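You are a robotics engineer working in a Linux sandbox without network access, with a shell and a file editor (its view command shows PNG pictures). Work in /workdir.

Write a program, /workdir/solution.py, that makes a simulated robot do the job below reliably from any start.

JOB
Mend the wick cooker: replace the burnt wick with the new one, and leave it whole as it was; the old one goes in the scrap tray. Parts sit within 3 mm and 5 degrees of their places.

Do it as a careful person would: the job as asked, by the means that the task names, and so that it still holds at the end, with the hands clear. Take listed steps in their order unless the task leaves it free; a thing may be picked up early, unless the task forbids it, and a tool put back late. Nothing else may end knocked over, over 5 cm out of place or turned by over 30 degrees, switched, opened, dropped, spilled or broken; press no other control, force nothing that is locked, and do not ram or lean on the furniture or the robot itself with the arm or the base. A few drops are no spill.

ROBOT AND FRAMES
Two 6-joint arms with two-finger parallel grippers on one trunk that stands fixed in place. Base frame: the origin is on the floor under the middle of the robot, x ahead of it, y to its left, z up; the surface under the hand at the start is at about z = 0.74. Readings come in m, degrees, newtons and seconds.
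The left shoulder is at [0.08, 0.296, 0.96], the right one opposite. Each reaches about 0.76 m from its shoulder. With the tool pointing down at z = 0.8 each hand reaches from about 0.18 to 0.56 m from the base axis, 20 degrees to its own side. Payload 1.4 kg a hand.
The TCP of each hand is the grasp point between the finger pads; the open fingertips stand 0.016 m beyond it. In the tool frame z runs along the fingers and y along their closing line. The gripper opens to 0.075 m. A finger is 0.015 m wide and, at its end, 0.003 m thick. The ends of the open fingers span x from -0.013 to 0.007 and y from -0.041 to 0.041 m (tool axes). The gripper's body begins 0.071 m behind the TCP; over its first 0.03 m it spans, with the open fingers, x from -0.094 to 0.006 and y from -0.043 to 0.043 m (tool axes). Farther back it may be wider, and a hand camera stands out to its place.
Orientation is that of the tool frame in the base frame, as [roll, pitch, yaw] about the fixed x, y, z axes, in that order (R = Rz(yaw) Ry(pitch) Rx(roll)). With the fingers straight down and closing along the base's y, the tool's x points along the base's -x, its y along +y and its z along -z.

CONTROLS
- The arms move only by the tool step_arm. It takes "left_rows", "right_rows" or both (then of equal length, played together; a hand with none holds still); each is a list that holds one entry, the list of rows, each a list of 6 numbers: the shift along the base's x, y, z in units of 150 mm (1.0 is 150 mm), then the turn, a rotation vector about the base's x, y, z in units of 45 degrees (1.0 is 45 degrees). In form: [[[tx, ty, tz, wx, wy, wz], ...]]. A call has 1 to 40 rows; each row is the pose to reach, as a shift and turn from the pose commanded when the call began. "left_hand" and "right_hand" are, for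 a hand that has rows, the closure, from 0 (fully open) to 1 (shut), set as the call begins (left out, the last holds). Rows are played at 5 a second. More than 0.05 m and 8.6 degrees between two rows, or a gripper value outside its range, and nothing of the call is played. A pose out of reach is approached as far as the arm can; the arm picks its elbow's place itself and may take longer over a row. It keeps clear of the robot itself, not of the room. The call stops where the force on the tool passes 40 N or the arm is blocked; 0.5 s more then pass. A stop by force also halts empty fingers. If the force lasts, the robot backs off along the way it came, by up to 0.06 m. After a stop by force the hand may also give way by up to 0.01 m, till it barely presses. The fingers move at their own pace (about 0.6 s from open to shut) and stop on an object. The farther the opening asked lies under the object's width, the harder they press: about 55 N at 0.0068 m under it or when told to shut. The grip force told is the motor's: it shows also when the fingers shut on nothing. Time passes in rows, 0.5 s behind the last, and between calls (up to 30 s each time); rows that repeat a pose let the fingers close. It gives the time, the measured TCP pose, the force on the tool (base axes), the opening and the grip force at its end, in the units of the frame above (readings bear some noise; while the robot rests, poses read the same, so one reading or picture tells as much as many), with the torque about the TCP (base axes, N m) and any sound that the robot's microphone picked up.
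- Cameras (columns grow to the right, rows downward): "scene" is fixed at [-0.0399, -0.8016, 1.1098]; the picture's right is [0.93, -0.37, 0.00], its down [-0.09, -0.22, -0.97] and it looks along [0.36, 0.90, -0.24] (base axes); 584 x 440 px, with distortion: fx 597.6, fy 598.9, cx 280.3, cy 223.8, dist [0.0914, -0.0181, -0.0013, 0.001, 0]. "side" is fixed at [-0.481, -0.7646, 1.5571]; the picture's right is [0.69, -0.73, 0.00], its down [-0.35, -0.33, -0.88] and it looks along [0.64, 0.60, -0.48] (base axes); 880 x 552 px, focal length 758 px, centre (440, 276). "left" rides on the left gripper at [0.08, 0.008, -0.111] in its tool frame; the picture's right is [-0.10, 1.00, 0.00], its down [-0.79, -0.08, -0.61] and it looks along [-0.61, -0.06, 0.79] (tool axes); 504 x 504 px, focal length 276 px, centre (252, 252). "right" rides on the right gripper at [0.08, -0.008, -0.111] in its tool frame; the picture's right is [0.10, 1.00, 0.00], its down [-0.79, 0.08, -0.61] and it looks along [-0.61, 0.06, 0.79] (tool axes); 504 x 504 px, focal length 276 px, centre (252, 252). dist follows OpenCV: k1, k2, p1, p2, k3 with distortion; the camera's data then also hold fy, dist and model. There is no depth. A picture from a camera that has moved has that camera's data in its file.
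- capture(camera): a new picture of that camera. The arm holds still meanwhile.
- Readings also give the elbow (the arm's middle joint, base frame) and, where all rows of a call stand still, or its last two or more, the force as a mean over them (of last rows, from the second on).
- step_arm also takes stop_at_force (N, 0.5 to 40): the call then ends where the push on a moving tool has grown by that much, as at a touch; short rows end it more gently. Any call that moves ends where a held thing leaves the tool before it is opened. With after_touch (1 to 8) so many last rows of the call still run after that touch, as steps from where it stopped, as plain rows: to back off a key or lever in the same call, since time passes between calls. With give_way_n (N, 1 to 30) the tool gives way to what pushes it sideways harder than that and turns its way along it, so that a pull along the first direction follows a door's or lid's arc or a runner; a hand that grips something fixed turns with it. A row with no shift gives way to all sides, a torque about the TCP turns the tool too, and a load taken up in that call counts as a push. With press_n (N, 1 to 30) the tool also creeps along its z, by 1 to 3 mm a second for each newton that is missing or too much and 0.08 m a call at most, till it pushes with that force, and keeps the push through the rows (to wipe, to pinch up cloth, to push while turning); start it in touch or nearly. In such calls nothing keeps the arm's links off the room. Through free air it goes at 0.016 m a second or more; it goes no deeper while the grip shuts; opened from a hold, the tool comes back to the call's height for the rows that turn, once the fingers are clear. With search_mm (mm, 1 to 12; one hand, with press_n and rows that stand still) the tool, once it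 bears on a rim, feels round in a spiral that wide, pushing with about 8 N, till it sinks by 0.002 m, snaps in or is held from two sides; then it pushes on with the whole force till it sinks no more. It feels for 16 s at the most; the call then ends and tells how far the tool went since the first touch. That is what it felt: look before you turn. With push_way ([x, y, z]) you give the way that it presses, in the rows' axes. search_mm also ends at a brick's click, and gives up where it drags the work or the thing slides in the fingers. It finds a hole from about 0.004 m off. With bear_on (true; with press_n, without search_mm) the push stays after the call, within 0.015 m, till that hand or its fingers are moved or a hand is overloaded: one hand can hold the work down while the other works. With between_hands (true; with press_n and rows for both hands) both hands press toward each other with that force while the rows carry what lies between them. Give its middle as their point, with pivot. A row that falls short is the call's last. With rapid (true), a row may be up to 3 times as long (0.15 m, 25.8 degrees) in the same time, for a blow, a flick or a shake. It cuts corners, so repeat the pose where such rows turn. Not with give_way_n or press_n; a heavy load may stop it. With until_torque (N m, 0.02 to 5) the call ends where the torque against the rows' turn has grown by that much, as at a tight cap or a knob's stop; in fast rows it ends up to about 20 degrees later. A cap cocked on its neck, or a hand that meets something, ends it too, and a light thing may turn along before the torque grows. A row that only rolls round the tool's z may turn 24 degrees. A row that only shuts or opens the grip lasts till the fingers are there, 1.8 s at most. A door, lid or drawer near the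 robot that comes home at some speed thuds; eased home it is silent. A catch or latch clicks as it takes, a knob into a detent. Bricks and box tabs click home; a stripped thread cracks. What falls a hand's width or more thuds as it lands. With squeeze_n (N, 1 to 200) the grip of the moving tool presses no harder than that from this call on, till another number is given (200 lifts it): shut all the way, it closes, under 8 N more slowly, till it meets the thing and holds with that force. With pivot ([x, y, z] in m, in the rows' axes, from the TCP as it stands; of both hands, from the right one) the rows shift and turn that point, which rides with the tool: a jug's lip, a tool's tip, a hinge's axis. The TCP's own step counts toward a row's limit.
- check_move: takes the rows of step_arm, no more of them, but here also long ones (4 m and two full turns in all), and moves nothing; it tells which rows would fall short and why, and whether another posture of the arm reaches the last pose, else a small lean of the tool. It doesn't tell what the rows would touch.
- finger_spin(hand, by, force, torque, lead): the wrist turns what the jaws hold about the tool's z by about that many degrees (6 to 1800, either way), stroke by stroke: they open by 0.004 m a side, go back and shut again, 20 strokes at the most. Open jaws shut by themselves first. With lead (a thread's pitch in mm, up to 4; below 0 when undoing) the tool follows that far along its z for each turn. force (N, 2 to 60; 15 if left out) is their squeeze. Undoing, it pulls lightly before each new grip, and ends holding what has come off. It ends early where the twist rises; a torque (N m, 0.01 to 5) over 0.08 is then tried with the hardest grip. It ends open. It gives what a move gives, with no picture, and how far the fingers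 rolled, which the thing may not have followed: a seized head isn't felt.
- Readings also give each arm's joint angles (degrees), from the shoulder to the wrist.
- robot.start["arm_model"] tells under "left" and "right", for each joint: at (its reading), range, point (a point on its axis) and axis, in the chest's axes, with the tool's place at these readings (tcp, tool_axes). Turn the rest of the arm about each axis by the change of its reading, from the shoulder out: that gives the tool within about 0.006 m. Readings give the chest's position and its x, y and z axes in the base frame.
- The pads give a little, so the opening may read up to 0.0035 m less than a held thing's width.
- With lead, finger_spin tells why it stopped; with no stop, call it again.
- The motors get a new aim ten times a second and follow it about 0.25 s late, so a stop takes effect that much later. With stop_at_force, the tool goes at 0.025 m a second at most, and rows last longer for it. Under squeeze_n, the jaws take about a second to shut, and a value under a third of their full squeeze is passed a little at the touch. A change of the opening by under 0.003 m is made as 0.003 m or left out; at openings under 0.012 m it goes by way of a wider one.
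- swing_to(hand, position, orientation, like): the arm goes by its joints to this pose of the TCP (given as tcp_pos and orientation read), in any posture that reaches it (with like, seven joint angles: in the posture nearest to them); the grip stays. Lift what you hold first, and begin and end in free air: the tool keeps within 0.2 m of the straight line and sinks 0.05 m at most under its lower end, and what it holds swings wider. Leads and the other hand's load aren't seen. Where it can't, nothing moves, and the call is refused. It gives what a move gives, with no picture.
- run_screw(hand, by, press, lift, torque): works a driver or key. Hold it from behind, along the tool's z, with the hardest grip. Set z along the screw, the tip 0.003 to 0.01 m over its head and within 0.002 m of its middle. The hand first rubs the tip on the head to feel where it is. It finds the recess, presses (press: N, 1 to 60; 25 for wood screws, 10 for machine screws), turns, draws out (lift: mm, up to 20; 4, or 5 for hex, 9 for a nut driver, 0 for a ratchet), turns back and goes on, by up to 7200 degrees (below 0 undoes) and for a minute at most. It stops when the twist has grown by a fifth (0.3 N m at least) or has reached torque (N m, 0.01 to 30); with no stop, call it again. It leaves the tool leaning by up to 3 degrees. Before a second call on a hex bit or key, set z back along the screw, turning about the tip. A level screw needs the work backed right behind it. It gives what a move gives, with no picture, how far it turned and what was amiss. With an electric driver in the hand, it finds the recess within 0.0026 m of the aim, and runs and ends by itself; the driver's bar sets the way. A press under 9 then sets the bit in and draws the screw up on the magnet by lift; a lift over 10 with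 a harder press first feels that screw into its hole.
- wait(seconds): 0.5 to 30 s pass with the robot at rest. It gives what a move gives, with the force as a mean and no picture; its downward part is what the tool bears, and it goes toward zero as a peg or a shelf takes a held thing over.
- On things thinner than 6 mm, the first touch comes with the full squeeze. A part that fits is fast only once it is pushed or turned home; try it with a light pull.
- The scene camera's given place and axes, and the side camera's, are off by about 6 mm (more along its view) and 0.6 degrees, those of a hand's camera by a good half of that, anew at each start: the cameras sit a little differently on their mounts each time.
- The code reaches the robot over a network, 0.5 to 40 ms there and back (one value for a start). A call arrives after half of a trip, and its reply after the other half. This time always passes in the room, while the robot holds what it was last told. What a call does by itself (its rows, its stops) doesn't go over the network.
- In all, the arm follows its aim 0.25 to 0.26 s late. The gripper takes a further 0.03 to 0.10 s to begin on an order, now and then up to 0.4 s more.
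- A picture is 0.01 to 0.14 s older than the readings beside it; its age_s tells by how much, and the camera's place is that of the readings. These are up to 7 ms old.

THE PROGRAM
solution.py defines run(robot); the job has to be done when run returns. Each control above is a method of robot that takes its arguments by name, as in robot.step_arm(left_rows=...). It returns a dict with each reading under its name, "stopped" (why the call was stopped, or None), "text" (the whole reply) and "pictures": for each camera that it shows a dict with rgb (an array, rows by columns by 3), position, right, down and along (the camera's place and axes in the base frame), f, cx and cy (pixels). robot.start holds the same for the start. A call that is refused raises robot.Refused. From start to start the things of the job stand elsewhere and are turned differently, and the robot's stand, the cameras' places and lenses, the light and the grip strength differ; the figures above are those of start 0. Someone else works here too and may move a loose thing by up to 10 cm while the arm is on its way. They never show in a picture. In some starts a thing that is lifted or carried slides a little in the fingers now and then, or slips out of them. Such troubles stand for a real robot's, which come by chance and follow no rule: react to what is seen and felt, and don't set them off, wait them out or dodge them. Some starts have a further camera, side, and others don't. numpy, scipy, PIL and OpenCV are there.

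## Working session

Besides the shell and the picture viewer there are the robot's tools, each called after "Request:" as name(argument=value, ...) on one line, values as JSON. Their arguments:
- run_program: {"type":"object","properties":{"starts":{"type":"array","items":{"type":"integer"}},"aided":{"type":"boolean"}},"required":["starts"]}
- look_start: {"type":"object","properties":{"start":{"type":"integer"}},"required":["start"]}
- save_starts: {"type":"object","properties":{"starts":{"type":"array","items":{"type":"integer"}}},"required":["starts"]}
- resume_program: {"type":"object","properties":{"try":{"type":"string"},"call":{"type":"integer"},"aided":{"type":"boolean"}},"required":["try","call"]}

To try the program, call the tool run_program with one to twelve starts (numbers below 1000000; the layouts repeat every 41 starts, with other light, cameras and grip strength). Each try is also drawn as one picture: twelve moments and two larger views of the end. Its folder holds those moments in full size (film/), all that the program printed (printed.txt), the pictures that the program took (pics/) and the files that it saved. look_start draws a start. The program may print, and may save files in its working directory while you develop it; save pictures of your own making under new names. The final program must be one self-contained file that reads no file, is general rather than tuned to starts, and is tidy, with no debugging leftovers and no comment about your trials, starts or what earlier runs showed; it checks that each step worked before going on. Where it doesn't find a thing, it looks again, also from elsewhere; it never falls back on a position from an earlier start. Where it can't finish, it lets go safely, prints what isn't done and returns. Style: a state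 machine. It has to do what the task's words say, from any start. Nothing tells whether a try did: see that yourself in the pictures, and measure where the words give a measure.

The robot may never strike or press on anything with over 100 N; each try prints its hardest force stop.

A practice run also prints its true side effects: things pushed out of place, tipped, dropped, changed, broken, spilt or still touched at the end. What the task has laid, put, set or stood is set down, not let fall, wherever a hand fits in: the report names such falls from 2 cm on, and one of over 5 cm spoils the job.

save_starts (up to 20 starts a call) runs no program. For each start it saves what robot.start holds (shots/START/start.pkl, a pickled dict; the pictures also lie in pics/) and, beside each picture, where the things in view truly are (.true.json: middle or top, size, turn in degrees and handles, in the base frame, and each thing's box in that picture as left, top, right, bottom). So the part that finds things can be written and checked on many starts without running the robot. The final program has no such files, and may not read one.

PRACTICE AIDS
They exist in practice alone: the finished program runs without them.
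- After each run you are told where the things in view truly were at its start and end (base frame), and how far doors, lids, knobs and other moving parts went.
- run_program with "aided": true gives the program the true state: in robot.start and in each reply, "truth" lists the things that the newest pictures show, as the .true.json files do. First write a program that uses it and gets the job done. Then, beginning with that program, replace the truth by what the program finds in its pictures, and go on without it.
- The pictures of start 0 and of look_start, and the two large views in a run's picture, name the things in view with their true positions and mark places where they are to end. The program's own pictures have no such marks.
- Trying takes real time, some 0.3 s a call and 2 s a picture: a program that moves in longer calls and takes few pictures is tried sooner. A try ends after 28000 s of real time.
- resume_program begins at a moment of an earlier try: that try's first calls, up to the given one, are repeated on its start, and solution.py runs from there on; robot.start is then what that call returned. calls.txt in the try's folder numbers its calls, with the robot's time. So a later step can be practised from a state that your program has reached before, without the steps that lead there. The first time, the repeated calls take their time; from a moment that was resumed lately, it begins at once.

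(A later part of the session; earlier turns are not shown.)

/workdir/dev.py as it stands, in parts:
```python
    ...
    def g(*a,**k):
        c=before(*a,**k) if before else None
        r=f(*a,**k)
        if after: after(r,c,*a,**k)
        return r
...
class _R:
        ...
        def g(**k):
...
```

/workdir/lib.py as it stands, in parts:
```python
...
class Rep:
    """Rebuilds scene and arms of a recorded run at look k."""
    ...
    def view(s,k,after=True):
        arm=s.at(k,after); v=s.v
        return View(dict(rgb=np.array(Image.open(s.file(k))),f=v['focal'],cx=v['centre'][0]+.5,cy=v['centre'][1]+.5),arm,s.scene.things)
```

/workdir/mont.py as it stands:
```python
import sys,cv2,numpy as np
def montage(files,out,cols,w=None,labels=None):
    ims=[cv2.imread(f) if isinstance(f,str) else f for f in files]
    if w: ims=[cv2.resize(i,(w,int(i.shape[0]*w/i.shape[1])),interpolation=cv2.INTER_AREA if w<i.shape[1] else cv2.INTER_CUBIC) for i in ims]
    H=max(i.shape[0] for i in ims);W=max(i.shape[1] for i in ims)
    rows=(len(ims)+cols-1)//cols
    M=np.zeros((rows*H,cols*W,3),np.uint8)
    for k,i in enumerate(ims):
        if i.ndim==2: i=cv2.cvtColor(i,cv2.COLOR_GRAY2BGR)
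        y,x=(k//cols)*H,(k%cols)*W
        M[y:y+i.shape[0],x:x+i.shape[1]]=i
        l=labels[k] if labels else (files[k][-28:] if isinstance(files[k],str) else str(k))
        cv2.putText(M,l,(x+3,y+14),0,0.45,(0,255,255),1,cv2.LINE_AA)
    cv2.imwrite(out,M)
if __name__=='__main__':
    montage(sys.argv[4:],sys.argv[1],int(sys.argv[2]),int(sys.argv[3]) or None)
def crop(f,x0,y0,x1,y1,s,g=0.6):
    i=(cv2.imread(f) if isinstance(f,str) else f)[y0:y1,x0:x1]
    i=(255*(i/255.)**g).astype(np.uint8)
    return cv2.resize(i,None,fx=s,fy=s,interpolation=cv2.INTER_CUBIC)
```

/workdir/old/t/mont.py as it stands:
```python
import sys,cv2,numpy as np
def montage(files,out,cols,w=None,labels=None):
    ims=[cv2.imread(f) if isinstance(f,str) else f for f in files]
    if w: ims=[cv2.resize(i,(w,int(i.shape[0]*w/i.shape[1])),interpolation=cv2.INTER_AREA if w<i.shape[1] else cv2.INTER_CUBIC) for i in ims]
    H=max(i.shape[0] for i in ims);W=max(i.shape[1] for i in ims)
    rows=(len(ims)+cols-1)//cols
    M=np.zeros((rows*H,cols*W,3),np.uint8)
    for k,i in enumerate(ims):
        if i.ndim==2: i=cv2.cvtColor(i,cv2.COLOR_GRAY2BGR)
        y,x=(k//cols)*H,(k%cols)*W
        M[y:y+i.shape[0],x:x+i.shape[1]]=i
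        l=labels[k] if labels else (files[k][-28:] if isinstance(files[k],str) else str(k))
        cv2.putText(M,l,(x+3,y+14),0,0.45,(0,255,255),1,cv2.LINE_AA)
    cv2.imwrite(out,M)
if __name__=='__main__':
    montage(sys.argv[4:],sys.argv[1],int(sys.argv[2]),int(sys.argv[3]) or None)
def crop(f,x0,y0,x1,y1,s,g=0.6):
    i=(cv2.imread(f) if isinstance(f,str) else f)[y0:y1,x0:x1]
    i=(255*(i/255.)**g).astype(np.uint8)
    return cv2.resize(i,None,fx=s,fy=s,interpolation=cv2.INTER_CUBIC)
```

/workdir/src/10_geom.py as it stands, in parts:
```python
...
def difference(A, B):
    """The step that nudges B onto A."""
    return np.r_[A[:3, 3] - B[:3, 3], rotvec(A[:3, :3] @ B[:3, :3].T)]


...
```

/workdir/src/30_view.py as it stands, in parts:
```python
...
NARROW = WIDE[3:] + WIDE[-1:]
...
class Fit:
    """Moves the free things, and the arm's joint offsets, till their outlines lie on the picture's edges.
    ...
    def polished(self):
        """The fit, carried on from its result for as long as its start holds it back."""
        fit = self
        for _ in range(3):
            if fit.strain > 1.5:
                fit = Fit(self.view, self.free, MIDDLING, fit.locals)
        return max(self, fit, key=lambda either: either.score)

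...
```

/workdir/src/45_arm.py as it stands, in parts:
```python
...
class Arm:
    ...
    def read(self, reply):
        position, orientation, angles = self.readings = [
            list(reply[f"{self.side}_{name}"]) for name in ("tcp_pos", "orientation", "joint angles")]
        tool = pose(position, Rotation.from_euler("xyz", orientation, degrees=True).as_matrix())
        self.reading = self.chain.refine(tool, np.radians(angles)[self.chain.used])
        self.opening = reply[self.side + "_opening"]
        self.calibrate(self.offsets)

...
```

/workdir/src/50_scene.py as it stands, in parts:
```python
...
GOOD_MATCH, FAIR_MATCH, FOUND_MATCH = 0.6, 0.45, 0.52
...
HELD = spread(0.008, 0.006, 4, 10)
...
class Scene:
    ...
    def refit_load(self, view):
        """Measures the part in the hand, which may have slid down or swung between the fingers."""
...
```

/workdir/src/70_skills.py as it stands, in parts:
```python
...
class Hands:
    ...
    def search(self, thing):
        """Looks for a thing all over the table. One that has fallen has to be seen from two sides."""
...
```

```bash
cd /workdir && sed -n 128,176p runs/028_start340/log.txt | cut -c1-230; cat t23.py
```

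```text
[79 148s] LOOK 29 left [408.6 180.8 903.1]
[79 148s]    fit burnt wick q0.61 d[-0.1 0.1 0.3 -0.1 0.0 0.1] REL[0.2 -0.7 125.3] tilt0.4 turn-0.2 off [-0.7 -0.1 -0.0 0.9 0.0 -1.8]
[79 148s]  plan burnt wick left cost 0.6 lean 30 swing 0 to scrap tray [312.7 -225.9 744.1]
[79 148s] == set_down left scrap tray 
[81 160s]   follow l 51 err [1.9 -0.2 2.3] jerr [-1.6 1.3 -7.6 5.4 0.5 1.8] run [42.8 51.2 -63.8 10.3 -10.9 -19.9]
[82 162s]   follow l 1 err [0.4 2.0 -2.0] jerr [-1.0 2.2 -1.4 4.4 1.4 1.7] run [0.2 -0.3 0.2 0.2 -0.1 -0.2]
[83 162s] LOOK 30 left [311.1 -219.6 834.9]
[83 162s]    fit burnt wick q0.58 d[-0.2 0.0 0.1 -0.0 -0.2 0.0] z57.1 tilt0.3 off [-0.7 -0.1 -0.0 0.9 0.0 -1.8]
[83 162s]    fit scrap tray q0.62 d[-8.3 6.6 -0.0 -0.0 0.0 -2.2] at[304.5 -219.3] 90.2 off [-0.9 0.2 0.6 1.7 1.1 -2.1]
[84 164s]   follow l 2 err [0.8 1.3 0.2] jerr [-0.9 -0.3 -0.4 2.7 2.1 2.1] run [0.6 -3.4 5.0 -3.6 -2.2 -1.5]
[85 167s]   follow l 8 err [0.3 0.4 1.2] jerr [-0.3 0.4 -4.0 5.4 1.2 2.9] run [0.1 3.0 4.5 -7.6 -0.2 -0.2]
[86 170s]   follow l 5 err [1.0 -0.9 4.1] jerr [-0.4 0.1 -10.2 10.5 0.9 1.9] run [0.0 1.4 1.4 -3.0 -0.1 -0.3]
[87 172s]   follow l 3 err [1.3 -1.8 7.9] jerr [-0.1 -3.3 -12.0 13.6 1.1 1.1] run [0.0 0.4 1.2 -1.6 -0.1 -0.2]
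[88 172s] LOOK 31 left [303.8 -216.6 781.8]
[88 172s]    fit burnt wick q0.47 d[-3.7 1.7 -16.5 -3.3 11.1 2.4] z20.3 tilt11.7 off [-0.9 0.2 0.6 1.7 1.1 -2.1]
[88 172s] !!TROUBLE the burnt wick can't stand there
[88 172s] == recover left
[89 174s]   grip l 0 -> 0.0547
[90 174s] LOOK 32 left [304.1 -216.8 782.3]
[90 174s]    fit burnt wick q0.48 d[-0.5 -0.2 0.5 -0.0 0.1 0.0] z20.5 tilt11.7 off [-0.9 0.2 0.6 1.7 1.1 -2.1]
[91 178s]   follow l 7 err [0.0 0.2 -3.0] jerr [-0.1 3.9 -1.1 -0.5 -0.0 -0.1] run [0.0 -3.1 -3.5 6.5 0.0 0.0]
[91 178s] == recover right
[91 178s]  plan burnt wick NONE
[91 178s] !!TROUBLE there is no way to move the burnt wick
[91 178s] == recover left
[92 181s]   grip l 0 -> 0.0547
[93 181s] LOOK 33 left [304.4 -216.6 819.4]
[93 181s]    fit burnt wick q0.55 d[4.3 -1.5 15.9 3.3 -11.0 -2.4] z41.7 tilt0.2 off [-0.9 0.2 0.6 1.7 1.1 -2.1]
[94 184s]   follow l 7 err [0.6 0.0 -2.9] jerr [-0.7 5.1 -3.7 1.1 -0.8 -0.8] run [0.0 -1.8 -5.7 7.6 0.0 0.0]
[94 184s] == recover right
[94 184s]  plan burnt wick left cost 2.1 lean 30 swing -0 to scrap tray [304.4 -194.3 744.1]
[94 184s] == set_down left scrap tray 
[95 186s]   follow l 2 err [0.0 1.3 1.1] jerr [-0.4 -1.6 -0.0 3.7 0.8 0.7] run [0.0 0.9 3.7 -4.6 0.0 0.0]
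[96 188s]   follow l 4 err [-2.0 -1.0 1.8] jerr [1.7 1.0 -6.8 8.1 -2.8 -1.6] run [-0.8 -7.3 14.1 -7.4 0.8 1.6]
[97 190s]   follow l 1 err [-2.0 -0.6 -2.2] jerr [1.6 3.4 -2.1 1.7 -2.1 -0.7] run [-0.2 -0.4 0.2 -0.1 0.3 0.2]
[98 190s] LOOK 34 left [300.3 -190.6 834.6]
[98 190s]    fit burnt wick q0.62 d[-0.1 -0.0 0.2 0.1 0.0 -0.0] z56.7 tilt0.4 off [-0.9 0.2 0.6 1.7 1.1 -2.1]
[98 190s]    fit scrap tray q0.80 d[-0.0 -0.1 0.0 0.1 -0.0 2.4] at[304.5 -219.4] 92.6 off [-0.9 0.2 0.6 1.4 0.6 -1.6]
[99 191s]   follow l 2 err [-0.2 -1.4 -1.4] jerr [-0.4 3.7 -3.4 -0.5 -5.0 -3.8] run [0.3 -0.5 0.4 0.1 2.3 2.0]
[100 194s]   follow l 7 err [-0.1 -0.6 1.7] jerr [0.1 0.8 -6.3 7.2 -1.3 -1.3] run [0.0 3.1 4.1 -7.2 0.5 0.4]
[101 196s]   follow l 5 err [0.5 -1.8 3.9] jerr [-0.1 -0.3 -8.9 8.6 -1.5 -0.5] run [-0.0 1.5 1.5 -3.2 0.1 0.1]
[102 198s]   follow l 3 err [1.6 -3.8 7.0] jerr [0.1 -4.1 -6.8 3.1 -0.6 -0.6] run [0.0 0.5 1.1 -1.5 0.1 0.0]
[103 198s] LOOK 35 left [302.4 -193.9 781.1]
[103 198s]    fit burnt wick q0.46 d[0.8 -0.2 -1.0 0.4 1.4 -0.2] z3.8 tilt0.8 off [-0.9 0.2 0.6 1.4 0.6 -1.6]
[104 201s]   grip l 0.075 -> 0.0747
[105 203s]   follow l 7 err [1.2 -0.3 -1.0] jerr [-1.2 3.2 -3.6 1.0 -0.8 -1.0] run [0.0 -4.7 -4.3 9.1 0.0 0.0]
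[106 203s] LOOK 36 left [303.7 -194.1 835.0]
[106 203s]    fit scrap tray q0.90 d[-0.3 -3.2 0.0 0.0 0.0 -0.0] at[304.1 -222.6] 92.5 | burnt wick q0.70 d[1.5 -2.2 -0.5 0.6 -0.1 0.0] loc[23.2 -3.1 3.5] tilt0.6 turn147.1 off [-0.9 0.3 0.4 1.0 0.7 -1.4]
[106 203s]  plan new wick right cost 0.9 lean 20 swing 0 to table [395.0 -65.0 740.0]
from lib import *
ims=[];lab=[]
for a in sys.argv[1:]:
    run,ks=a.split(':'); r=Rep(run)
    for k in ks.split(','):
        v=r.view(int(k.rstrip('b')),not k.endswith('b')); ims.append(draw(v,2,.6)); lab.append(f'{run[9:]} {k}')
n=min(4,len(ims)); montage(ims,'v/a.png',n,min(1680//n,600),lab)
```

```bash
cd /workdir && sed -n 172,250p runs/028_start338/log.txt | cut -c1-230
```

```text
[112 226s]  plan new wick right cost 3.0 lean 35 swing -0 to cooker [473.1 135.6 795.0]
[112 226s] == seat right 
[113 228s]   follow r 1 err [-0.5 0.1 -0.4] jerr [0.2 -0.1 0.9 0.0 0.0 0.1] run [-0.0 0.3 0.2 -0.4 -0.0 -0.0]
[115 239s]   follow r 44 err [-0.9 0.1 1.4] jerr [0.2 -5.9 8.8 -5.0 -1.2 1.1] run [39.9 14.0 -47.1 33.8 0.5 0.7]
[116 241s]   follow r 1 err [1.0 1.0 3.7] jerr [-0.3 -6.1 6.0 -7.4 -0.7 1.3] run [-0.0 0.7 -1.5 1.0 0.1 -0.1]
[117 241s] LOOK 38 right [470.2 132.6 906.0]
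[117 241s]    fit new wick q0.60 d[0.4 -0.1 0.2 0.1 0.7 -0.0] REL[-1.0 1.3 130.5] tilt0.1 turn119.0 off [0.4 -0.4 -0.1 -4.3 0.3 1.8]
[117 241s]    fit cooker q0.65 d[19.5 1.7 0.0 0.0 0.0 0.4] at[492.5 137.2] -79.6 off [0.3 0.2 0.3 -4.0 0.9 1.3]
[118 245s]   follow r 1 err [0.1 1.2 -2.6] jerr [0.7 2.1 2.1 -4.8 -0.2 -0.1] run [-0.0 0.2 -1.3 1.2 -0.0 -0.0]
[119 247s]   follow r 3 err [-1.3 -2.1 -15.2] jerr [-0.7 35.7 -44.0 29.1 -0.5 0.3] run [-1.4 6.9 -13.4 5.4 -1.8 -1.1]
[120 249s]   follow r 2 err [-0.5 -0.2 0.2] jerr [0.1 1.4 -3.7 3.7 -0.1 0.5] run [0.1 -3.6 4.4 -2.9 0.1 -0.0]
[121 251s]   follow r 1 err [-1.3 -1.9 -10.4] jerr [-0.5 8.9 1.3 2.4 -0.3 0.5] run [-0.0 0.2 -0.6 0.3 0.0 -0.0]
[122 252s]   follow r 2 err [-2.0 -2.2 6.2] jerr [-0.1 -17.9 21.3 -5.3 0.5 0.9] run [0.0 -3.1 8.3 -6.5 0.0 -0.0]
[123 252s] LOOK 39 right [486.6 130.8 890.7]
[123 252s]    fit new wick q0.59 d[-0.2 -0.0 0.0 -0.0 -0.5 0.0] REL[1.7 -2.1 115.3] tilt0.7 turn119.0 off [0.3 0.2 0.3 -4.0 0.9 1.3]
[123 252s]    fit cooker q0.64 d[4.0 5.5 0.4 0.1 -0.1 -0.5] at[496.5 142.7] -80.1 off [0.4 1.2 0.3 -3.3 1.3 1.8]
[123 252s] !!TROUBLE the right arm can't reach far enough
[123 252s] == recover left
[123 252s] == recover right
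[124 257s]   grip r 0 -> 0.0554
[125 257s] LOOK 40 right [484.3 128.8 882.3]
[125 257s]    fit new wick q0.62 d[0.7 0.5 -1.2 -0.3 -0.1 0.2] REL[8.6 -11.2 107.0] tilt0.6 turn119.0 off [0.4 1.2 0.3 -3.3 1.3 1.8]
[125 257s]  plan new wick right cost 2.3 lean 35 swing 0 to table [380.0 -5.0 740.0]
[125 257s] == set_down right  
[126 259s]   follow r 2 err [4.4 4.7 1.7] jerr [-0.1 8.6 -15.2 -6.9 -1.2 -0.2] run [0.0 1.5 -7.1 5.6 0.0 0.0]
[127 266s]   follow r 24 err [-0.6 0.3 -0.4] jerr [0.4 2.0 -4.6 7.2 -1.3 -0.4] run [-2.4 -37.6 89.0 -50.5 1.1 0.9]
[128 266s] LOOK 41 right [376.2 -7.8 809.6]
[128 266s]    fit new wick q0.61 d[-1.2 -0.1 1.2 -0.0 -0.6 0.0] z34.3 tilt0.2 off [0.4 1.2 0.3 -3.3 1.3 1.8]
[129 268s]   follow r 4 err [-2.1 0.6 -0.7] jerr [2.4 1.1 -2.5 6.4 0.2 0.6] run [-0.0 3.2 1.4 -4.5 0.2 0.1]
[130 270s]   follow r 4 err [-1.3 -0.5 -0.4] jerr [0.7 -0.0 -1.0 5.3 0.2 1.2] run [-0.2 2.5 0.9 -3.9 -0.0 -0.1]
[131 271s]   follow r 1 err [-1.7 -0.9 -1.3] jerr [0.6 0.0 3.0 -0.7 0.4 1.6] run [-0.1 0.7 0.2 -1.3 -0.0 -0.1]
[132 273s]   follow r 1 err [0.6 0.4 1.4] jerr [-0.1 -1.6 -1.3 2.0 0.1 0.3] run [-0.1 0.7 -0.2 -0.7 -0.0 -0.2]
[133 275s]   follow r 2 err [2.1 2.1 4.7] jerr [0.1 -5.8 -0.8 -1.1 -0.0 0.5] run [0.0 0.8 0.2 -1.0 -0.0 -0.0]
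[134 277s]   follow r 3 err [2.6 2.9 7.9] jerr [0.4 -11.1 0.2 -0.3 -0.1 0.7] run [-0.0 1.3 0.2 -0.7 0.0 -0.1]
[135 277s] LOOK 42 right [378.3 -6.0 763.2]
[135 277s]    fit new wick q0.52 d[1.7 -0.3 -1.5 0.3 3.1 -0.2] z-11.7 tilt2.0 off [0.4 1.2 0.3 -3.3 1.3 1.8]
[136 279s]   grip r 0.075 -> 0.0749
[137 282s]   follow r 7 err [1.7 1.2 0.8] jerr [-0.8 1.7 -4.3 0.8 -1.6 -1.2] run [0.0 -8.6 -2.5 11.2 0.0 -0.0]
[138 282s] LOOK 43 right [380.1 -4.8 819.1]
[138 282s]    fit new wick q0.63 d[7.8 7.7 -0.0 -0.0 0.0 0.0] at[389.4 4.3] 35.2 off [0.4 0.3 -0.4 -3.7 1.2 1.9]
[138 282s]  plan new wick left cost 0.1 lean 20 swing 0 to cooker [496.5 142.6 795.4]
[138 282s] == pick left new wick 
[139 284s]   follow r 4 err [3.4 0.1 4.7] jerr [-3.4 -4.5 -0.1 -6.6 -2.3 -3.2] run [0.0 -10.7 -15.3 26.0 0.0 0.0]
[140 290s]   follow r 22 err [-1.0 -0.9 -0.4] jerr [1.7 -0.5 1.5 -1.2 10.2 10.2] run [-87.4 -16.7 -5.5 48.8 0.3 0.3]
[141 296s]   follow l 22 err [-4.5 -2.8 0.1] jerr [2.5 -0.5 0.3 3.0 -11.5 -1.4] run [86.8 31.3 -19.2 -20.3 -0.4 0.0]
[142 298s]   follow l 4 err [-2.3 0.0 -3.2] jerr [0.7 5.9 -3.1 5.3 -3.2 0.7] run [-0.2 5.8 18.5 -24.6 1.1 0.1]
[143 299s]   grip l 0.075 -> 0.0749
[144 299s] LOOK 44 left [384.8 6.3 829.2]
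[144 299s]    fit new wick q0.64 d[-14.2 -3.2 -0.0 -0.0 -0.0 -0.0] at[375.2 1.1] 35.2 off [-0.9 0.6 -0.6 0.5 0.0 -1.0]
[145 301s]   follow l 3 err [-2.7 1.3 -2.1] jerr [-0.3 1.5 1.6 3.4 -3.9 -0.2] run [1.6 -0.4 4.8 -5.0 0.8 1.4]
[145 301s]   settle 0.9->0.9 in 0 [2.7 -1.3 2.1 -0.2 -0.7 0.1]
[146 301s] LOOK 45 left [370.3 4.5 814.3]
[146 301s]    fit new wick q0.62 d[-0.1 -1.0 -0.0 0.0 0.0 -0.0] at[375.1 0.1] 35.2 off [-0.9 0.5 -0.6 0.5 0.0 -1.1]
[147 304s]   follow l 5 err [-1.6 0.5 0.5] jerr [-0.4 -2.3 2.3 1.7 -3.7 0.5] run [0.2 4.5 2.2 -7.3 0.5 0.1]
[148 305s]   settle 1.2->0.5 in 1 [0.6 -0.7 -0.7 0.2 -0.2 -0.0]
[149 305s] LOOK 46 left [372.2 2.8 778.1]
[149 305s]    fit new wick q0.63 d[-0.3 -0.5 0.0 0.0 0.0 0.0] at[374.9 -0.4] 35.2 off [-0.9 0.6 -0.6 0.4 -0.0 -1.1]
[150 308s]   grip l 0 -> 0.0554
[151 308s] LOOK 47 left [372.5 2.8 778.1]
[151 308s]    fit new wick q0.64 d[0.2 0.6 -0.2 -0.1 0.1 0.0] z0.1 tilt0.2 off [-0.9 0.6 -0.6 0.4 -0.0 -1.1]
[152 310s]   follow l 3 err [-0.2 -0.2 -1.5] jerr [0.3 3.0 -1.4 0.1 -0.1 0.2] run [-0.0 -1.2 -0.6 1.8 -0.0 -0.0]
[153 312s]   follow l 6 err [-0.2 -0.2 -1.8] jerr [0.4 3.7 -2.2 1.1 -0.2 -0.2] run [-0.0 -3.1 -1.6 4.6 0.0 -0.0]
[154 312s] LOOK 48 left [372.3 2.5 811.4]
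[154 312s]    fit new wick q0.72 d[0.0 -0.1 0.0 0.1 -0.0 -0.0] z33.3 tilt0.4 off [-0.9 0.6 -0.6 0.4 -0.0 -1.1]
[154 312s]  plan new wick left cost 0.1 lean 20 swing -0 to cooker [496.5 142.6 795.4]
[154 312s] == seat left 
[155 314s]   follow l 1 err [1.6 -1.4 0.4] jerr [-0.0 2.4 -4.8 0.8 0.1 -0.0] run [-0.0 -0.2 -0.1 0.4 -0.0 -0.0]
[156 320s]   follow l 23 err [0.1 0.4 0.5] jerr [-1.0 -0.1 -0.9 1.3 -2.1 -3.0] run [-23.9 -0.6 -20.6 21.0 -0.6 -1.6]
[157 322s]   follow l 1 err [0.1 0.2 -1.2] jerr [-0.6 0.8 1.5 -1.9 -1.1 -0.4] run [0.1 -0.1 -0.2 0.3 0.2 0.3]
[158 322s] LOOK 49 left [493.4 144.2 904.2]
[158 322s]    fit new wick q0.71 d[0.2 0.0 -0.1 -0.0 0.3 0.0] REL[-0.3 -0.1 125.8] tilt0.3 turn137.3 off [-0.9 0.6 -0.6 0.4 -0.0 -1.1]
[158 322s]    fit cooker q0.72 d[-20.5 -3.5 -0.0 0.0 -0.0 0.5] at[476.1 139.2] -79.6 off [-1.0 0.5 -0.9 0.6 -0.4 -1.0]
[159 324s]   follow l 1 err [0.6 -0.4 2.4] jerr [0.3 -1.2 -3.3 2.5 -0.1 -0.4] run [-0.0 0.1 0.4 -0.5 -0.0 -0.0]
[160 326s]   follow l 3 err [-0.6 -0.4 -0.3] jerr [-0.7 1.4 -1.8 2.7 -4.2 -2.4] run [1.5 -4.3 7.4 -3.0 1.2 1.8]
[161 327s]   follow l 1 err [1.1 -0.3 -0.4] jerr [-0.8 2.2 -2.3 -0.5 -1.6 0.4] run [0.1 -0.2 -0.1 0.1 0.4 0.2]
[162 329s]   follow l 3 err [0.5 -0.2 0.9] jerr [-0.6 1.4 -4.4 3.8 -1.7 0.0] run [0.1 0.6 3.1 -3.7 0.2 -0.0]
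[163 329s] LOOK 50 left [473.3 140.2 888.3]
[163 329s]    fit new wick q0.68 d[0.2 0.1 -0.3 -0.1 0.1 0.0] REL[0.1 0.1 110.1] tilt0.2 turn137.4 off [-1.0 0.5 -0.9 0.6 -0.4 -1.0]
[163 329s]    fit cooker q0.73 d[-0.4 -1.3 -0.0 0.0 -0.0 -0.2] at[475.7 137.8] -79.8 off [-1.0 0.5 -0.9 0.7 -0.5 -1.0]
```

```bash
cd /workdir && cat src/50_scene.py && python3 t23.py 028_start340:30,31b,31,33
```

```text
# ---------------------------------------------------------------- what is where

GOOD_MATCH, FAIR_MATCH, FOUND_MATCH = 0.6, 0.45, 0.52
STANDING = spread(0.02, 0.0003, 0.1, 15)
STEADY = spread(0.005, 0.0003, 0.1, 2)
SEATED = spread(0.003, 0.003, 2, 10)
HELD = spread(0.008, 0.006, 4, 10)
FALLEN = spread(0.012, 0.012, 10, 15)


class TableMap:
    """The parts of the table that some picture has shown bare."""

    CELL = 0.005
    CORNER = np.array([0.05, -0.8])

    def __init__(self):
        x, y = np.meshgrid(np.arange(170), np.arange(320), indexing="ij")
        self.points = np.dstack([np.dstack([x, y]) * self.CELL + self.CORNER, np.full(x.shape, TABLE)])
        self.bare = np.zeros(x.shape, bool)

    def within(self, centre, radius):
        return np.linalg.norm(self.points[..., :2] - centre[:2], axis=-1) < radius

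    def add(self, view, cooker):
        """Takes in those table-like stretches of the picture that reach the cooker or what is known to be table."""
        pixels = view.project(self.points).round().astype(int)
        inside = view.inside(pixels) & (np.linalg.norm(self.points - view.eye, axis=-1) < 0.75)
        labels = view.patches[pixels[..., 1] * inside, pixels[..., 0] * inside] * inside
        known = self.bare | self.within(cooker.place[:3, 3], 0.15)
        for label in np.unique(labels[known & (labels > 0)]):
            patch = labels == label
            if (patch & known).sum() > max(60, 0.04 * patch.sum()):
                self.bare |= patch

    def room(self, also_free=()):
        """For each cell, the distance to the nearest one that may be taken or beyond the table."""
        free = self.bare
        for thing in also_free:
            free = free | self.within(thing.place[:3, 3], thing.radius + 0.03)
        return cv2.distanceTransform(np.pad(free, 1).astype(np.uint8), cv2.DIST_L2, 5)[1:-1, 1:-1] * self.CELL

    def tops(self, thing, reach):
        """For each cell, how high the thing rises over the table within reach of it."""
        points, tops = apply(thing.place, thing.shape.cloud), np.zeros(self.bare.shape, np.float32)
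        np.maximum.at(tops, self.cells(points), points[:, 2] - TABLE)
        return cv2.dilate(tops, cv2.getStructuringElement(cv2.MORPH_ELLIPSE, (1 + 2 * round(reach / self.CELL),) * 2))

    def cells(self, points):
        index = np.round((points[..., :2] - self.CORNER) / self.CELL).astype(int)
        return tuple(np.clip(index, 0, np.array(self.bare.shape) - 1).T)


class Scene:
    """The things of the job, and the ways to find them in pictures."""

    def __init__(self):
        self.cooker = Thing("cooker", cooker_shape(), is_green, ring_points(0.07, DECK + 0.0001))
        self.tray = Thing("scrap tray", tray_shape(), is_red, ring_points(0.055, TRAY_FLOOR + 0.0001))
        ring = np.vstack([ring_points(0.074, z) for z in (-0.0001, 0.0059)])
        knob = np.vstack([ring_points(0.003, 0.0991, 6), ring_points(0.0077, 0.092, 8)])
        cloth = np.vstack([ring_points(0.0255, 0.0501), ring_points(0.0281, 0.043)])
        self.support = Part("pan support", support_shape(), is_dark, ring, 120, body=SUPPORT_RING, weight=3.0,
                            pad=0.017, width=0.0064, opening=0.026, force=200, seat=LEG_TOP, entry=PIN_TOP, clear=0.18)
        self.chimney = Part("chimney", chimney_shape(), is_brass, knob, 120, body=CHIMNEY_TUBE, weight=1.4,
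                            pad=0.091, width=0.015, opening=0.03, force=200, seat=DECK, entry=COLLAR_TOP, clear=0.133)
        self.burnt, self.fresh = (
            Part(name, wick_shape(), colour, cloth, 0, body=WICK_TUBE, weight=0.4,
                 pad=0.029, width=0.055, opening=OPEN, force=30, seat=DECK, entry=TUBE_TOP, clear=0.127)
            for name, colour in (("burnt wick", is_dark), ("new wick", is_pale)))
        self.parts = [self.support, self.chimney, self.burnt, self.fresh]
        self.things = [self.cooker, self.tray, *self.parts]
        for part in (self.support, self.chimney, self.burnt):
            part.parent, part.local = self.cooker, pose(part.seat * UP)
        self.table = TableMap()

    def look(self, arm):
        return View(arm.picture(), arm, self.things)

    def map_table(self, view):
        if self.cooker.known:
            self.table.add(view, self.cooker)

    def standing(self):
        """The things whose places are known and that no hand holds."""
        return [thing for thing in self.things if thing.known and not isinstance(thing.parent, Arm)]

    def home(self, part):
        return self.tray if part is self.burnt else self.cooker

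    def is_home(self, part):
        """Whether the part is where the job wants it at the end."""
        if part.parent is not self.home(part):
            return False
        if part is self.burnt:
            return not part.fallen
        turned = wrap(turn_of(part.local), part.period) if part.period else 0
        offset = np.linalg.norm((part.local[:3, 3] - part.seat * UP) / [0.005, 0.005, 0.003])
        return offset < 1 and max(tilt_of(part.local), abs(turned)) < 4

    @staticmethod
    def freedoms(thing):
        """How far the thing and what carries it may be from where they are believed to be."""
        return {link: FALLEN if link.fallen else STANDING if link.parent is None else SEATED
                for link in thing.lineage()[::-1]}

    def bearer(self, part, place):
        """What a part at this place rests on: the tray, the cooker, or None for the table."""
        middle = apply(place, part.shape.middle)
        if self.tray.known and (np.abs(apply(inverse(self.tray.place), middle))[:2] < TRAY_SIZE[:2] / 2).all():
            return self.tray
        if self.cooker.known and np.linalg.norm((middle - self.cooker.place[:3, 3])[:2]) < 0.1:
            return self.cooker
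        return None

    # ---- measuring

    @staticmethod
    def measure_mount(view):
        """How well the fingers in the picture matched, and where the camera sits on its hand by them."""
        arm = view.arm
        fingers = Thing("fingers", finger_edges(arm.opening, arm.side, inverse(arm.mount)))
        fingers.parent, fingers.local = arm, arm.mount
        view.things, view.hand = [fingers], None
        starts = [arm.mount @ pose([x, y, 0]) for x, y in itertools.product((-0.004, 0, 0.004), repeat=2)]
        fit = max((Fit(view, {fingers: spread(0.004, 0.004, 0.35, 0.35)}, MIDDLING, {fingers: start})
                   for start in starts), key=lambda fit: fit.quality)
        return fit.quality, arm.mount @ inverse(fit.locals[fingers]) @ arm.mount

    def accept_best(self, fits, least=FAIR_MATCH):
        """Takes the best of the fits that match well enough.

        Only a stripe or knob tells which way round a fallen tube lies, and its spokes how the chimney is turned."""
        best = max((fit for fit in fits if fit.quality >= least), key=lambda fit: fit.merit, default=None)
        if best is None:
            return False
        for part in best.free:
            if part.fallen and part is not self.support:
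                flipped = best.varied(part, part.end_for_end)
                by_knob = flipped.votes[part] > best.votes[part] and flipped.quality >= least
                if by_knob if part is self.chimney else flipped.score > best.score + 0.03:
                    best = flipped
            if part is self.chimney:
                spun = (best.varied(part, pose(rotation=rot_z(turn))) for turn in (-24, -16, -8, 8, 16, 24))
                best = max(best, *spun, key=lambda fit: fit.merit)
        best.accept()
        return True

    def overlap(self, part, place, shape=None):
        """How deep the part would be in the table or in another thing at this place; below 0 if it would float."""
        shape = shape or part.shape
        gaps = [gap(shape, place, other.shape, other.place) for other in self.standing() if other is not part]
        return -min([apply(place, shape.cloud)[:, 2].min() - TABLE, *gaps])

    def refit(self, view, free):
        """Measures standing things that should be about where they are believed to be."""
        fits = [Fit(view, free, schedule).polished() for schedule in (NARROW, WIDE)]
        if max(fit.quality for fit in fits) < GOOD_MATCH:
            best = max(fits, key=lambda fit: fit.score)
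            worst = min(free, key=best.matches.get)
            steps = np.diag(free[worst] * np.repeat([0.7, 2], 3))[:6 if worst.period else 5]
            for step in np.vstack([steps, -steps]):
                if np.abs(step[:3]).max() > 0.002 or np.abs(step[3:]).max() > 0.03:
                    start = {worst: worst.relative(nudged(worst.place, step))}
                    fits.append(Fit(view, free, WIDE[1:], start).polished())
            fits += [Fit(view, free, WIDE, aim=aim).polished() for aim in view.other_aims()]
        if max(fit.quality for fit in fits) < FOUND_MATCH:
            fits += [fit for fit in self.shifted_fits(view, free) if fit.quality > FOUND_MATCH and not fit.miscoloured]
        return self.accept_best(fits)

    @staticmethod
    def shifted_fits(view, free):
        """Fits that begin some centimetres aside, as far as the two arms can disagree on where a thing is."""
        base = next(iter(free))
        return [Fit(view, free, WIDE, {base: shifted(base.local, shift)}).polished()
                for shift in (*ring_points(0.024, 0, 8), *ring_points(0.042, 0, 12))]

    def calibrate(self, view):
        """Corrects the arm by the things in view. One that shows well but doesn't agree with the rest is lost."""
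        in_view = [thing for thing in self.standing() if thing.parent is None and view.shown(thing) > 0.4]
        for count in range(len(in_view), 0, -1):
            for agreeing in itertools.combinations(in_view, count):
                if self.refit(view, {thing: STEADY + spread(thing.slack, 0, 0, 0) for thing in agreeing}):
                    for thing in in_view:
                        if thing not in (self.cooker, *agreeing) and view.shown(thing) > 0.8:
                            thing.lose()
                    return

    def refit_load(self, view):
        """Measures the part in the hand, which may have slid down or swung between the fingers."""
        arm, part = view.arm, view.arm.load
        fits = [Fit(view, {part: HELD}, NARROW).polished()]
        if fits[0].quality < GOOD_MATCH:
            for drop, swung in itertools.product(np.arange(-0.016, 0.025, 0.008), (0, -12, 12)):
                hand = nudged(arm.place, np.r_[-drop * UP, np.radians(swung) * arm.place[:3, 1]])
                fit = Fit(view, {part: HELD}, WIDE[1:], {part: part.relative(hand @ part.local)}).polished()
                if self.overlap(part, fit.places[part]) < 0.005:
                    fits.append(fit)
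        return self.accept_best(fits)

    # ---- finding

    def find_cooker(self, view):
        cooker = self.cooker
        free = {cooker: spread(0.04, 0.0003, 0.1, 20)}
        fits = [Fit(view, free, WIDE[:1] + WIDE, {cooker: guess @ pose(rotation=rot_z(turn))})
                for guess in colour_guesses(view, cooker, 0.095, 0.05) for turn in range(0, 120, 20)]
        fits = [fit for fit in fits if fit.shown > 0.7 and fit.score > FAIR_MATCH and not fit.miscoloured]
        if not self.accept_best(fits):
            return False
        choices = [cooker.local @ pose(rotation=rot_z(turn)) for turn in (0, 120, 240)]
        cooker.local = max(choices, key=lambda choice: self.knob_match(view, choice))
        return True

    def knob_match(self, view, place):
        """How well one of the three turns that the legs allow puts the knob and the filler cap."""
        if self.cooker.last_seen is not None:
            return -abs(turn_of(inverse(self.cooker.last_seen) @ place))
        brass = np.vstack([ring_points(0.006, 0.0641, 6) + polar(0.0682, 31),
                           ring_points(0.007, 0, 6)[:, [0, 2, 1]] + [0, -0.107, 0.0623]])
        self.cooker.local = place
        colours = view.sample(view.project(apply(place, brass)))
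        return view.match(self.cooker) + 0.05 * is_brass(colours, view.white).mean()

    def find_tray(self, view):
        tray = self.tray
        fits = [Fit(view, {tray: STANDING}, WIDE, {tray: guess @ pose(rotation=rot_z(turn))})
                for guess in colour_guesses(view, tray, 0.068, 0.028) for turn in range(0, 180, 30)]
        fits = [fit for fit in fits if fit.shown > 0.7 and fit.spills[tray] < 0.04 and not fit.miscoloured]
        return self.accept_best(fits)

    def drop_guesses(self, part):
        """Where the part would be if it had fallen straight down from where it was last seen."""
        last = part.last_seen
        guesses = [shifted(last, -drop * UP) for drop in (0, 0.012, 0.024) if last[2, 3] - drop > TABLE]
        upright = rot_z(turn_of(last))
        if self.bearer(part, last) is self.cooker:
            return guesses + [pose(apply(self.cooker.place, (part.seat + lift) * UP), upright) for lift in (0, 0.012)]
        return guesses + [pose([*last[:2, 3], TABLE], upright)]

    def guesses(self, view, part):
        """Batches of guesses, each with its freedom: under the part's last place, upright, lying, on the cooker."""
        lost = part.last_seen is not None

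        def ends(place):
            """The ways round in which the part can be where its body is guessed."""
            ways = [place, place @ part.end_for_end] if part is not self.support else [place]
            return [way for way in ways if (way[2, 2] > -0.7 or lost and not part.period)
                    and (part is self.chimney or view.colour_vote(part, way) >= 0)]

        def batch(rests, count, around=TABLE_MIDDLE, reach=0.9):
            places = best_apart(outline_guesses(view, part.body, rests, around, reach), count,
                                allowed=lambda place: ends(place) and self.overlap(part, place, part.body) < 0.015)
            turns = range(0, 120, 15) if part is self.support else [0]
            return [way @ pose(rotation=rot_z(turn)) for place in places for way in ends(place) for turn in turns]

        if lost:
            yield self.drop_guesses(part), FALLEN
        yield batch(part.rests([0]), 4), STANDING
        if lost and part is not self.support:
            yield batch(part.rests([90]), 8), FALLEN
        if lost and self.cooker.known and view.shown(self.cooker) > 0.5:
            rests = part.rests(np.linspace(0, 90, 10 if part is self.support else 7), np.arange(0, PIN_TOP, 0.0275))
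            yield batch(rests, 6, self.cooker.place[:3, 3], 0.12), FALLEN

    def credible(self, part, fit):
        """Whether the fit has the part resting in a way it can, and matches well enough for a place so likely."""
        place = fit.places[part]
        middle, tilt = apply(place, part.shape.middle), tilt_of(place)
        if any(np.linalg.norm(apply(wick.place, wick.shape.middle) - middle) < 0.04
               for wick in (self.burnt, self.fresh) if wick.known and wick.parent is not self.cooker):
            return False
        propped = any(gap(part.shape, place, other.shape, other.place) < 0.008
                      for other in self.standing() if other is not part)
        over_table = propped or part.last_seen is None or self.table.bare[self.table.within(middle, 0.03)].any()
        least = FAIR_MATCH + 0.07 * (tilt > 25) + 0.18 * (not over_table)
        return (fit.quality > least and fit.shown > 0.5 and not fit.miscoloured
                and -0.008 < self.overlap(part, place) < 0.006 and (propped or abs(wrap(tilt, 90)) < 13)
                and fit.view.shows_through(part, place) < 0.2)

    def find_part(self, view, part, batches):
        """Tries the batches of guesses for a part whose place isn't known."""
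        if part.last_seen is not None and self.cooker.known and view.shown(self.cooker) > 0.5:
            self.refit(view, {self.cooker: STEADY})
        found = []
        for guesses, freedom in batches:
            fits = [Fit(view, {part: freedom}, WIDE[1:], {part: guess}).polished() for guess in guesses]
            found += [fit for fit in fits if self.credible(part, fit)]
            if any(fit.quality > GOOD_MATCH + 0.05 for fit in found):
                break
        if not self.accept_best(found, FOUND_MATCH):
            return False
        place = part.place
        if part.period and part.last_seen is not None:
            turned = turn_of(inverse(part.last_seen) @ place)
            place = place @ pose(rotation=rot_z(wrap(turned, part.period) - turned))
        part.put(place, self.bearer(part, place))
        part.fallen |= part.parent is not None or tilt_of(place) > 0.5 or abs(place[2, 3] - TABLE) > 0.001
        return True

    def find_again(self, view, part):
        """Whether this picture bears out a find; if not, the part is lost as before."""
        guesses = [shifted(part.place, shift) for shift in (np.zeros(3), *ring_points(0.015, 0, 4))]
        part.parent, part.local = None, None
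        return self.find_part(view, part, [(guesses, FALLEN)])

    def find(self, view, thing):
        if thing is self.cooker:
            return self.find_cooker(view)
        if thing is self.tray:
            return self.find_tray(view)
        return self.find_part(view, thing, self.guesses(view, thing))
```

View /workdir/v/a.png

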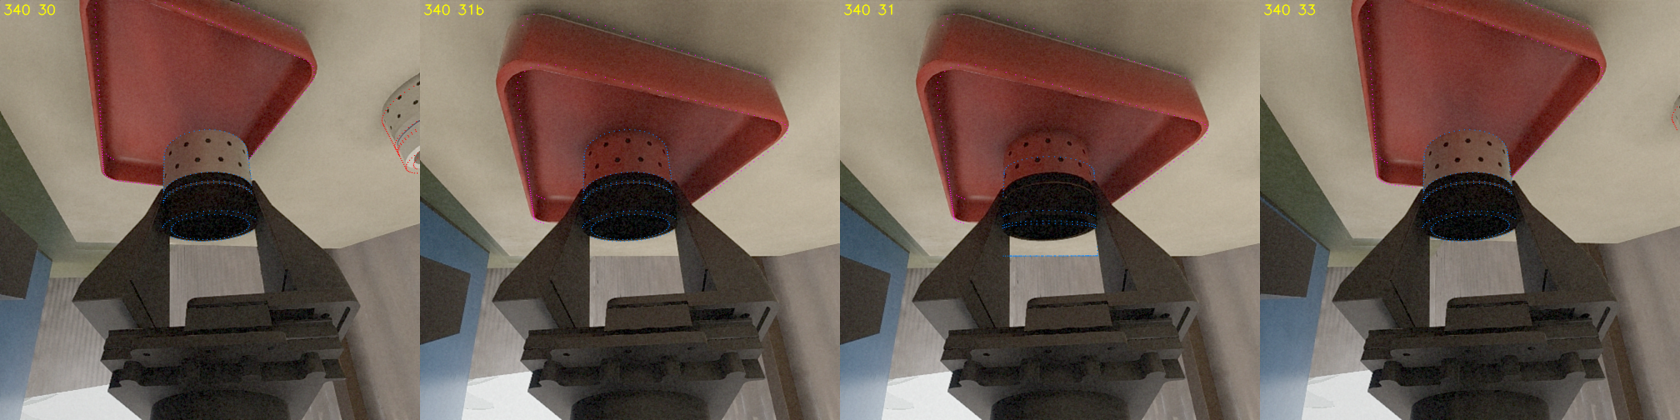

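```bash
cd /workdir && cat lib.py && sed -n '/^class Fit/,/^def /p' src/30_view.py | head -170; ls runs | sed 's/_.*//' | sort | uniq -c | tail -14
```

```text
import glob,pickle,json,time,sys
for _f in sorted(glob.glob('/workdir/src/*.py')): exec(compile(open(_f).read(),_f,'exec'))
from mont import montage,crop
np.set_printoptions(suppress=True,precision=2,linewidth=180)
K=np.repeat([1e3,57.3],3)
class Fake:
    def __init__(s,n): s.start=pickle.load(open(f'/workdir/shots/{n}/start.pkl','rb'))
    def capture(s,camera): return s.start
def truth(s):
    T={}
    for f in glob.glob(f'/workdir/shots/{s}/pics/*.true.json'):
        for t in json.load(open(f))['things']: T[t['name']]=t
    return T
def draw(view,s=1,g=.7,col=((0,255,255),(255,0,255),(255,255,0),(0,255,0),(255,128,0),(0,0,255))):
    im=(255*(view.rgb[:,:,::-1]/255.)**g).astype(np.uint8); im=cv2.resize(im,None,fx=s,fy=s,interpolation=cv2.INTER_CUBIC)
    for k,t in enumerate(view.things):
        if not t.known: continue
        for p in view.outline(t)[1]: cv2.circle(im,tuple(np.round(((p+.5)*s-.5)*16).astype(int)),10,col[k%6],-1,cv2.LINE_AA,4)
    return im
from PIL import Image
class Rep:
    """Rebuilds scene and arms of a recorded run at look k."""
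    def __init__(s,run):
        s.dir=glob.glob(f'/workdir/runs/{run}*')[0]; s.rec=pickle.load(open(s.dir+'/rec.pkl','rb')); s.start=s.rec['start']
        s.hands=Hands(s); s.scene=s.hands.scene; s.planner=s.hands.planner; s.scene.table.bare=s.rec['bare']
        s.pics=sorted(glob.glob(s.dir+'/pics/*.png'))
    def at(s,k,after=True):
        for j in range(k+1):
            v=s.rec['views'][j]; arm=s.hands.arms[v['side']=='right']
            arm.reading,arm.doubt,arm.mount,arm.opening=v['reading'],v['doubt'],v['mount'],v['opening']
            off,snap=v['after'] if (after or j<k) and 'after' in v and j>3 else (v['offsets'],v['things'])
            arm.calibrate(off)
        names={t.name:t for t in s.scene.things}; names.update({'arm_left':s.hands.arms[0],'arm_right':s.hands.arms[1],None:None})
        for n,p,l in snap:
            if n in names: names[n].parent,names[n].local=names[p],l
        for t in s.scene.things: t.last_seen=v.get('last',{}).get(t.name); t.fallen=t.name in v.get('fallen',())
        for a in s.hands.arms: a.load=next((p for p in s.scene.parts if p.parent is a),None)
        s.arm=arm; s.v=v
        return arm
    def file(s,k):
        v=s.rec['views'][k]
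        return [p for p in s.pics if not p.split('/')[-1].startswith('000_')][k]
    def view(s,k,after=True):
        arm=s.at(k,after); v=s.v
        return View(dict(rgb=np.array(Image.open(s.file(k))),f=v['focal'],cx=v['centre'][0]+.5,cy=v['centre'][1]+.5),arm,s.scene.things)
class Fit:
    """Moves the free things, and the arm's joint offsets, till their outlines lie on the picture's edges.

    The beliefs are left as they were until the fit is accepted."""

    def __init__(self, view, free, schedule, start=None, aim=np.zeros(6)):
        self.view, self.free = view, free
        arm, before = view.arm, self.state()
        self.restore((arm.offsets + aim, [(start or {}).get(thing, thing.local) for thing in free]))
        shown = [thing for thing in view.things if thing.known and any(t in free for t in thing.lineage())]
        prior = block_diag(np.linalg.inv(arm.doubt), *map(self.certainty, free))
        moved = np.r_[aim, np.zeros(6 * len(free))]
        for reach, blur in schedule:
            outlines = [(thing, *view.outline(thing)) for thing in shown]
            edges = [(*item, *view.edge_candidates(*item[2:], reach)) for item in outlines if len(item[1])]
            for _ in range(3):
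                information, pull = prior.copy(), -prior @ moved
                for thing, points, pixels, normals, offsets, strength in edges:
                    points = apply(thing.place, points)
                    misses = offsets - ((view.project(points) - pixels) * normals).sum(axis=1, keepdims=True)
                    weights = strength * np.exp(-0.5 * (misses / blur) ** 2)
                    weights /= (weights.sum(axis=1, keepdims=True) + 0.15) * 4 * blur ** 2
                    slopes = self.slopes(thing, points, normals)
                    information += slopes.T @ (slopes * weights.sum(axis=1, keepdims=True))
                    pull += slopes.T @ (weights * misses).sum(axis=1)
                step = np.linalg.solve(information, pull)
                moved += step
                self.advance(step)
        self.matches = {thing: view.match(thing) for thing in shown}
        self.quality = min(self.matches[thing] for thing in free)
        self.shown = min(view.shown(thing) for thing in free)
        self.votes = {thing: view.colour_vote(thing, thing.place) for thing in free if thing.colour}
        self.miscoloured = -1 in self.votes.values()
        self.spills = {thing: view.spill(thing) for thing in free if thing.colour}
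        counts = [len(points) for _, points, _, _ in outlines]
        self.score = np.dot(list(self.matches.values()), counts) / max(sum(counts), 1)
        self.strain = np.abs(moved[6:] / np.concatenate(list(free.values()))).max()
        self.doubt = np.linalg.inv(information)
        self.result = self.state()
        self.places = {thing: thing.place for thing in free}
        self.locals = {thing: thing.local for thing in free}
        self.restore(before)
        surprise = [np.linalg.norm(difference(self.locals[thing], thing.local) / free[thing])
                    for thing in free if thing.known]
        self.merit = self.score - 0.025 * min(max(surprise, default=0), 4)

    def certainty(self, thing):
        """How firmly the thing is held where it starts; a round one isn't let spin."""
        axis = np.r_[0, 0, 0, thing.place[:3, 2]]
        return np.diag(self.free[thing] ** -2) + np.outer(axis, axis) * 1e6 * (not thing.period)

    def polished(self):
        """The fit, carried on from its result for as long as its start holds it back."""
        fit = self
        for _ in range(3):
            if fit.strain > 1.5:
                fit = Fit(self.view, self.free, MIDDLING, fit.locals)
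        return max(self, fit, key=lambda either: either.score)

    def varied(self, thing, change):
        """A further fit, begun from this one's result with the thing turned in its own frame."""
        return Fit(self.view, self.free, NARROW, {**self.locals, thing: self.locals[thing] @ change})

    def slopes(self, thing, points, normals):
        """How each edge point's pixel moves with each of the unknowns."""
        arm, lineage = self.view.arm, thing.lineage()
        gradient = self.view.gradient(points, normals)

        def about(carrier):
            if carrier not in lineage and carrier is not arm:
                return np.zeros((len(points), 6))
            return np.c_[gradient, np.cross(points - carrier.place[:3, 3], gradient)]

        return np.hstack([-about(arm) @ arm.jacobian * (arm not in lineage), *map(about, self.free)])

    def advance(self, step):
        steps = step.reshape(-1, 6)
        places = [thing.relative(nudged(thing.place, change)) for thing, change in zip(self.free, steps[1:])]
        self.restore((self.view.arm.offsets + steps[0], places))

    def state(self):
        return self.view.arm.offsets, [thing.local for thing in self.free]

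    def restore(self, state):
        self.view.arm.calibrate(state[0])
        for thing, local in zip(self.free, state[1]):
            thing.local = local
        self.view.update()

    def accept(self):
        self.restore(self.result)
        self.view.arm.doubt = self.doubt[:6, :6]
        for thing, variances in zip(self.free, self.doubt.diagonal().reshape(-1, 6)[1:]):
            thing.slack = np.sqrt(variances[:2].sum())


def table_grid(step, centre, radius):
     12 014
      6 015
      6 016
      8 017
      8 018
      8 019
      3 020
      2 021
      1 023
     12 024
     12 025
     10 026
      8 027
     12 028
```

```bash
cd /workdir && cat > t38.py <<'E'
from lib import *
import re
for d in sorted(glob.glob('runs/0[12][0-9]_*')):
    if int(d[5:8])<17: continue
    try: L=open(d+'/log.txt').read().split('\n')
    except: continue
    r=None
    for i,l in enumerate(L[:-1]):
        m=re.search(r'LOOK (\d+)',l)
        if not m: continue
        f=re.search(r'fit (pan support|chimney|burnt wick|new wick) q([\d.]+) d\[([^\]]*)\] (REL|z)',L[i+1])
        if not f: continue
        dd=np.array(f[3].split(),float)
        if np.abs(dd[:3]).max()<4 and np.abs(dd[3:]).max()<4: continue
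        r=r or Rep(d[5:]); k=int(m[1]); v=r.view(k,False); part=v.arm.load
        if not part: continue
        f0=Fit(v,{part:HELD},NARROW).polished(); before=part.local
        got=[]
        oa=r.scene.accept_best
        r.scene.accept_best=lambda fits,least=FAIR_MATCH: got.extend(fits)
        r.scene.refit_load(v); del r.scene.accept_best
        ok=[g for g in got if g.quality>=FAIR_MATCH]
        if not ok: print(d[5:],k,'none'); continue
        b=max(ok,key=lambda g:g.merit)
        if f0.quality<.5: print(d[5:],k,part.name,f'q0 {f0.quality:.2f} m0 {f0.merit:.2f} | q {b.quality:.2f} m {b.merit:.2f}',(difference(b.locals[part],before)*K).round(0),'<<<' if b.merit<f0.merit else '')
E
timeout 550 python3 t38.py
```

```text
017_start264 68 new wick q0 0.33 m0 0.32 | q 0.75 m 0.73 [ 2.  0.  4. -0. -1.  0.] 
017_start274 37 new wick q0 0.20 m0 0.19 | q 0.74 m 0.70 [ 5.  0.  9. -0.  0.  0.] 
019_start282 97 new wick q0 0.34 m0 0.32 | q 0.80 m 0.77 [ 2.  0.  7. -0. -1.  0.] 
019_start290 30 burnt wick q0 0.14 m0 0.13 | q 0.51 m 0.49 [ 3.  0.  6.  0. -0. -0.] 
024_start295 38 new wick q0 0.13 m0 0.12 | q 0.81 m 0.77 [ 6.  0.  9. -0.  0.  0.] 
024_start295 66 pan support q0 0.25 m0 0.24 | q 0.76 m 0.73 [-1. -0.  3.  0. -4.  0.] 
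024_start302 13 pan support q0 0.13 m0 0.12 | q 0.68 m 0.59 [14. -0. 17.  0.  2. -0.] 
024_start304 48 chimney q0 0.27 m0 0.24 | q 0.81 m 0.77 [ 6. -0.  9. -0.  1. -1.] 
025_start315 14 pan support q0 0.27 m0 0.26 | q 0.77 m 0.74 [-1.  0.  3.  0. -4.  0.] 
026_start319 29 burnt wick q0 0.29 m0 0.28 | q 0.70 m 0.67 [ 5. -0.  8.  0.  0.  0.] 
026_start321 38 new wick q0 0.35 m0 0.32 | q 0.87 m 0.84 [ 3. -0.  6.  0. -2. -0.] 
026_start323 93 new wick q0 0.44 m0 0.43 | q 0.83 m 0.80 [ 2. -0.  5.  0. -2.  0.] 
026_start328 69 new wick q0 0.36 m0 0.33 | q 0.62 m 0.61 [ 0. -4. -0.  0.  0.  0.] 
027_start332 21 chimney q0 0.26 m0 0.25 | q 0.74 m 0.69 [ 7.  0. 11. -1.  1. -2.] 
028_start340 31 burnt wick q0 0.44 m0 0.44 | q 0.47 m 0.37 [ -4.   2. -17.  -3.  11.   2.] <<<
028_start340 33 burnt wick q0 0.07 m0 0.05 | q 0.55 m 0.45 [  4.  -2.  16.   3. -11.  -2.] 
028_start346 44 new wick q0 0.34 m0 0.32 | q 0.80 m 0.77 [ 2. -0.  5.  0. -1. -0.] 
```

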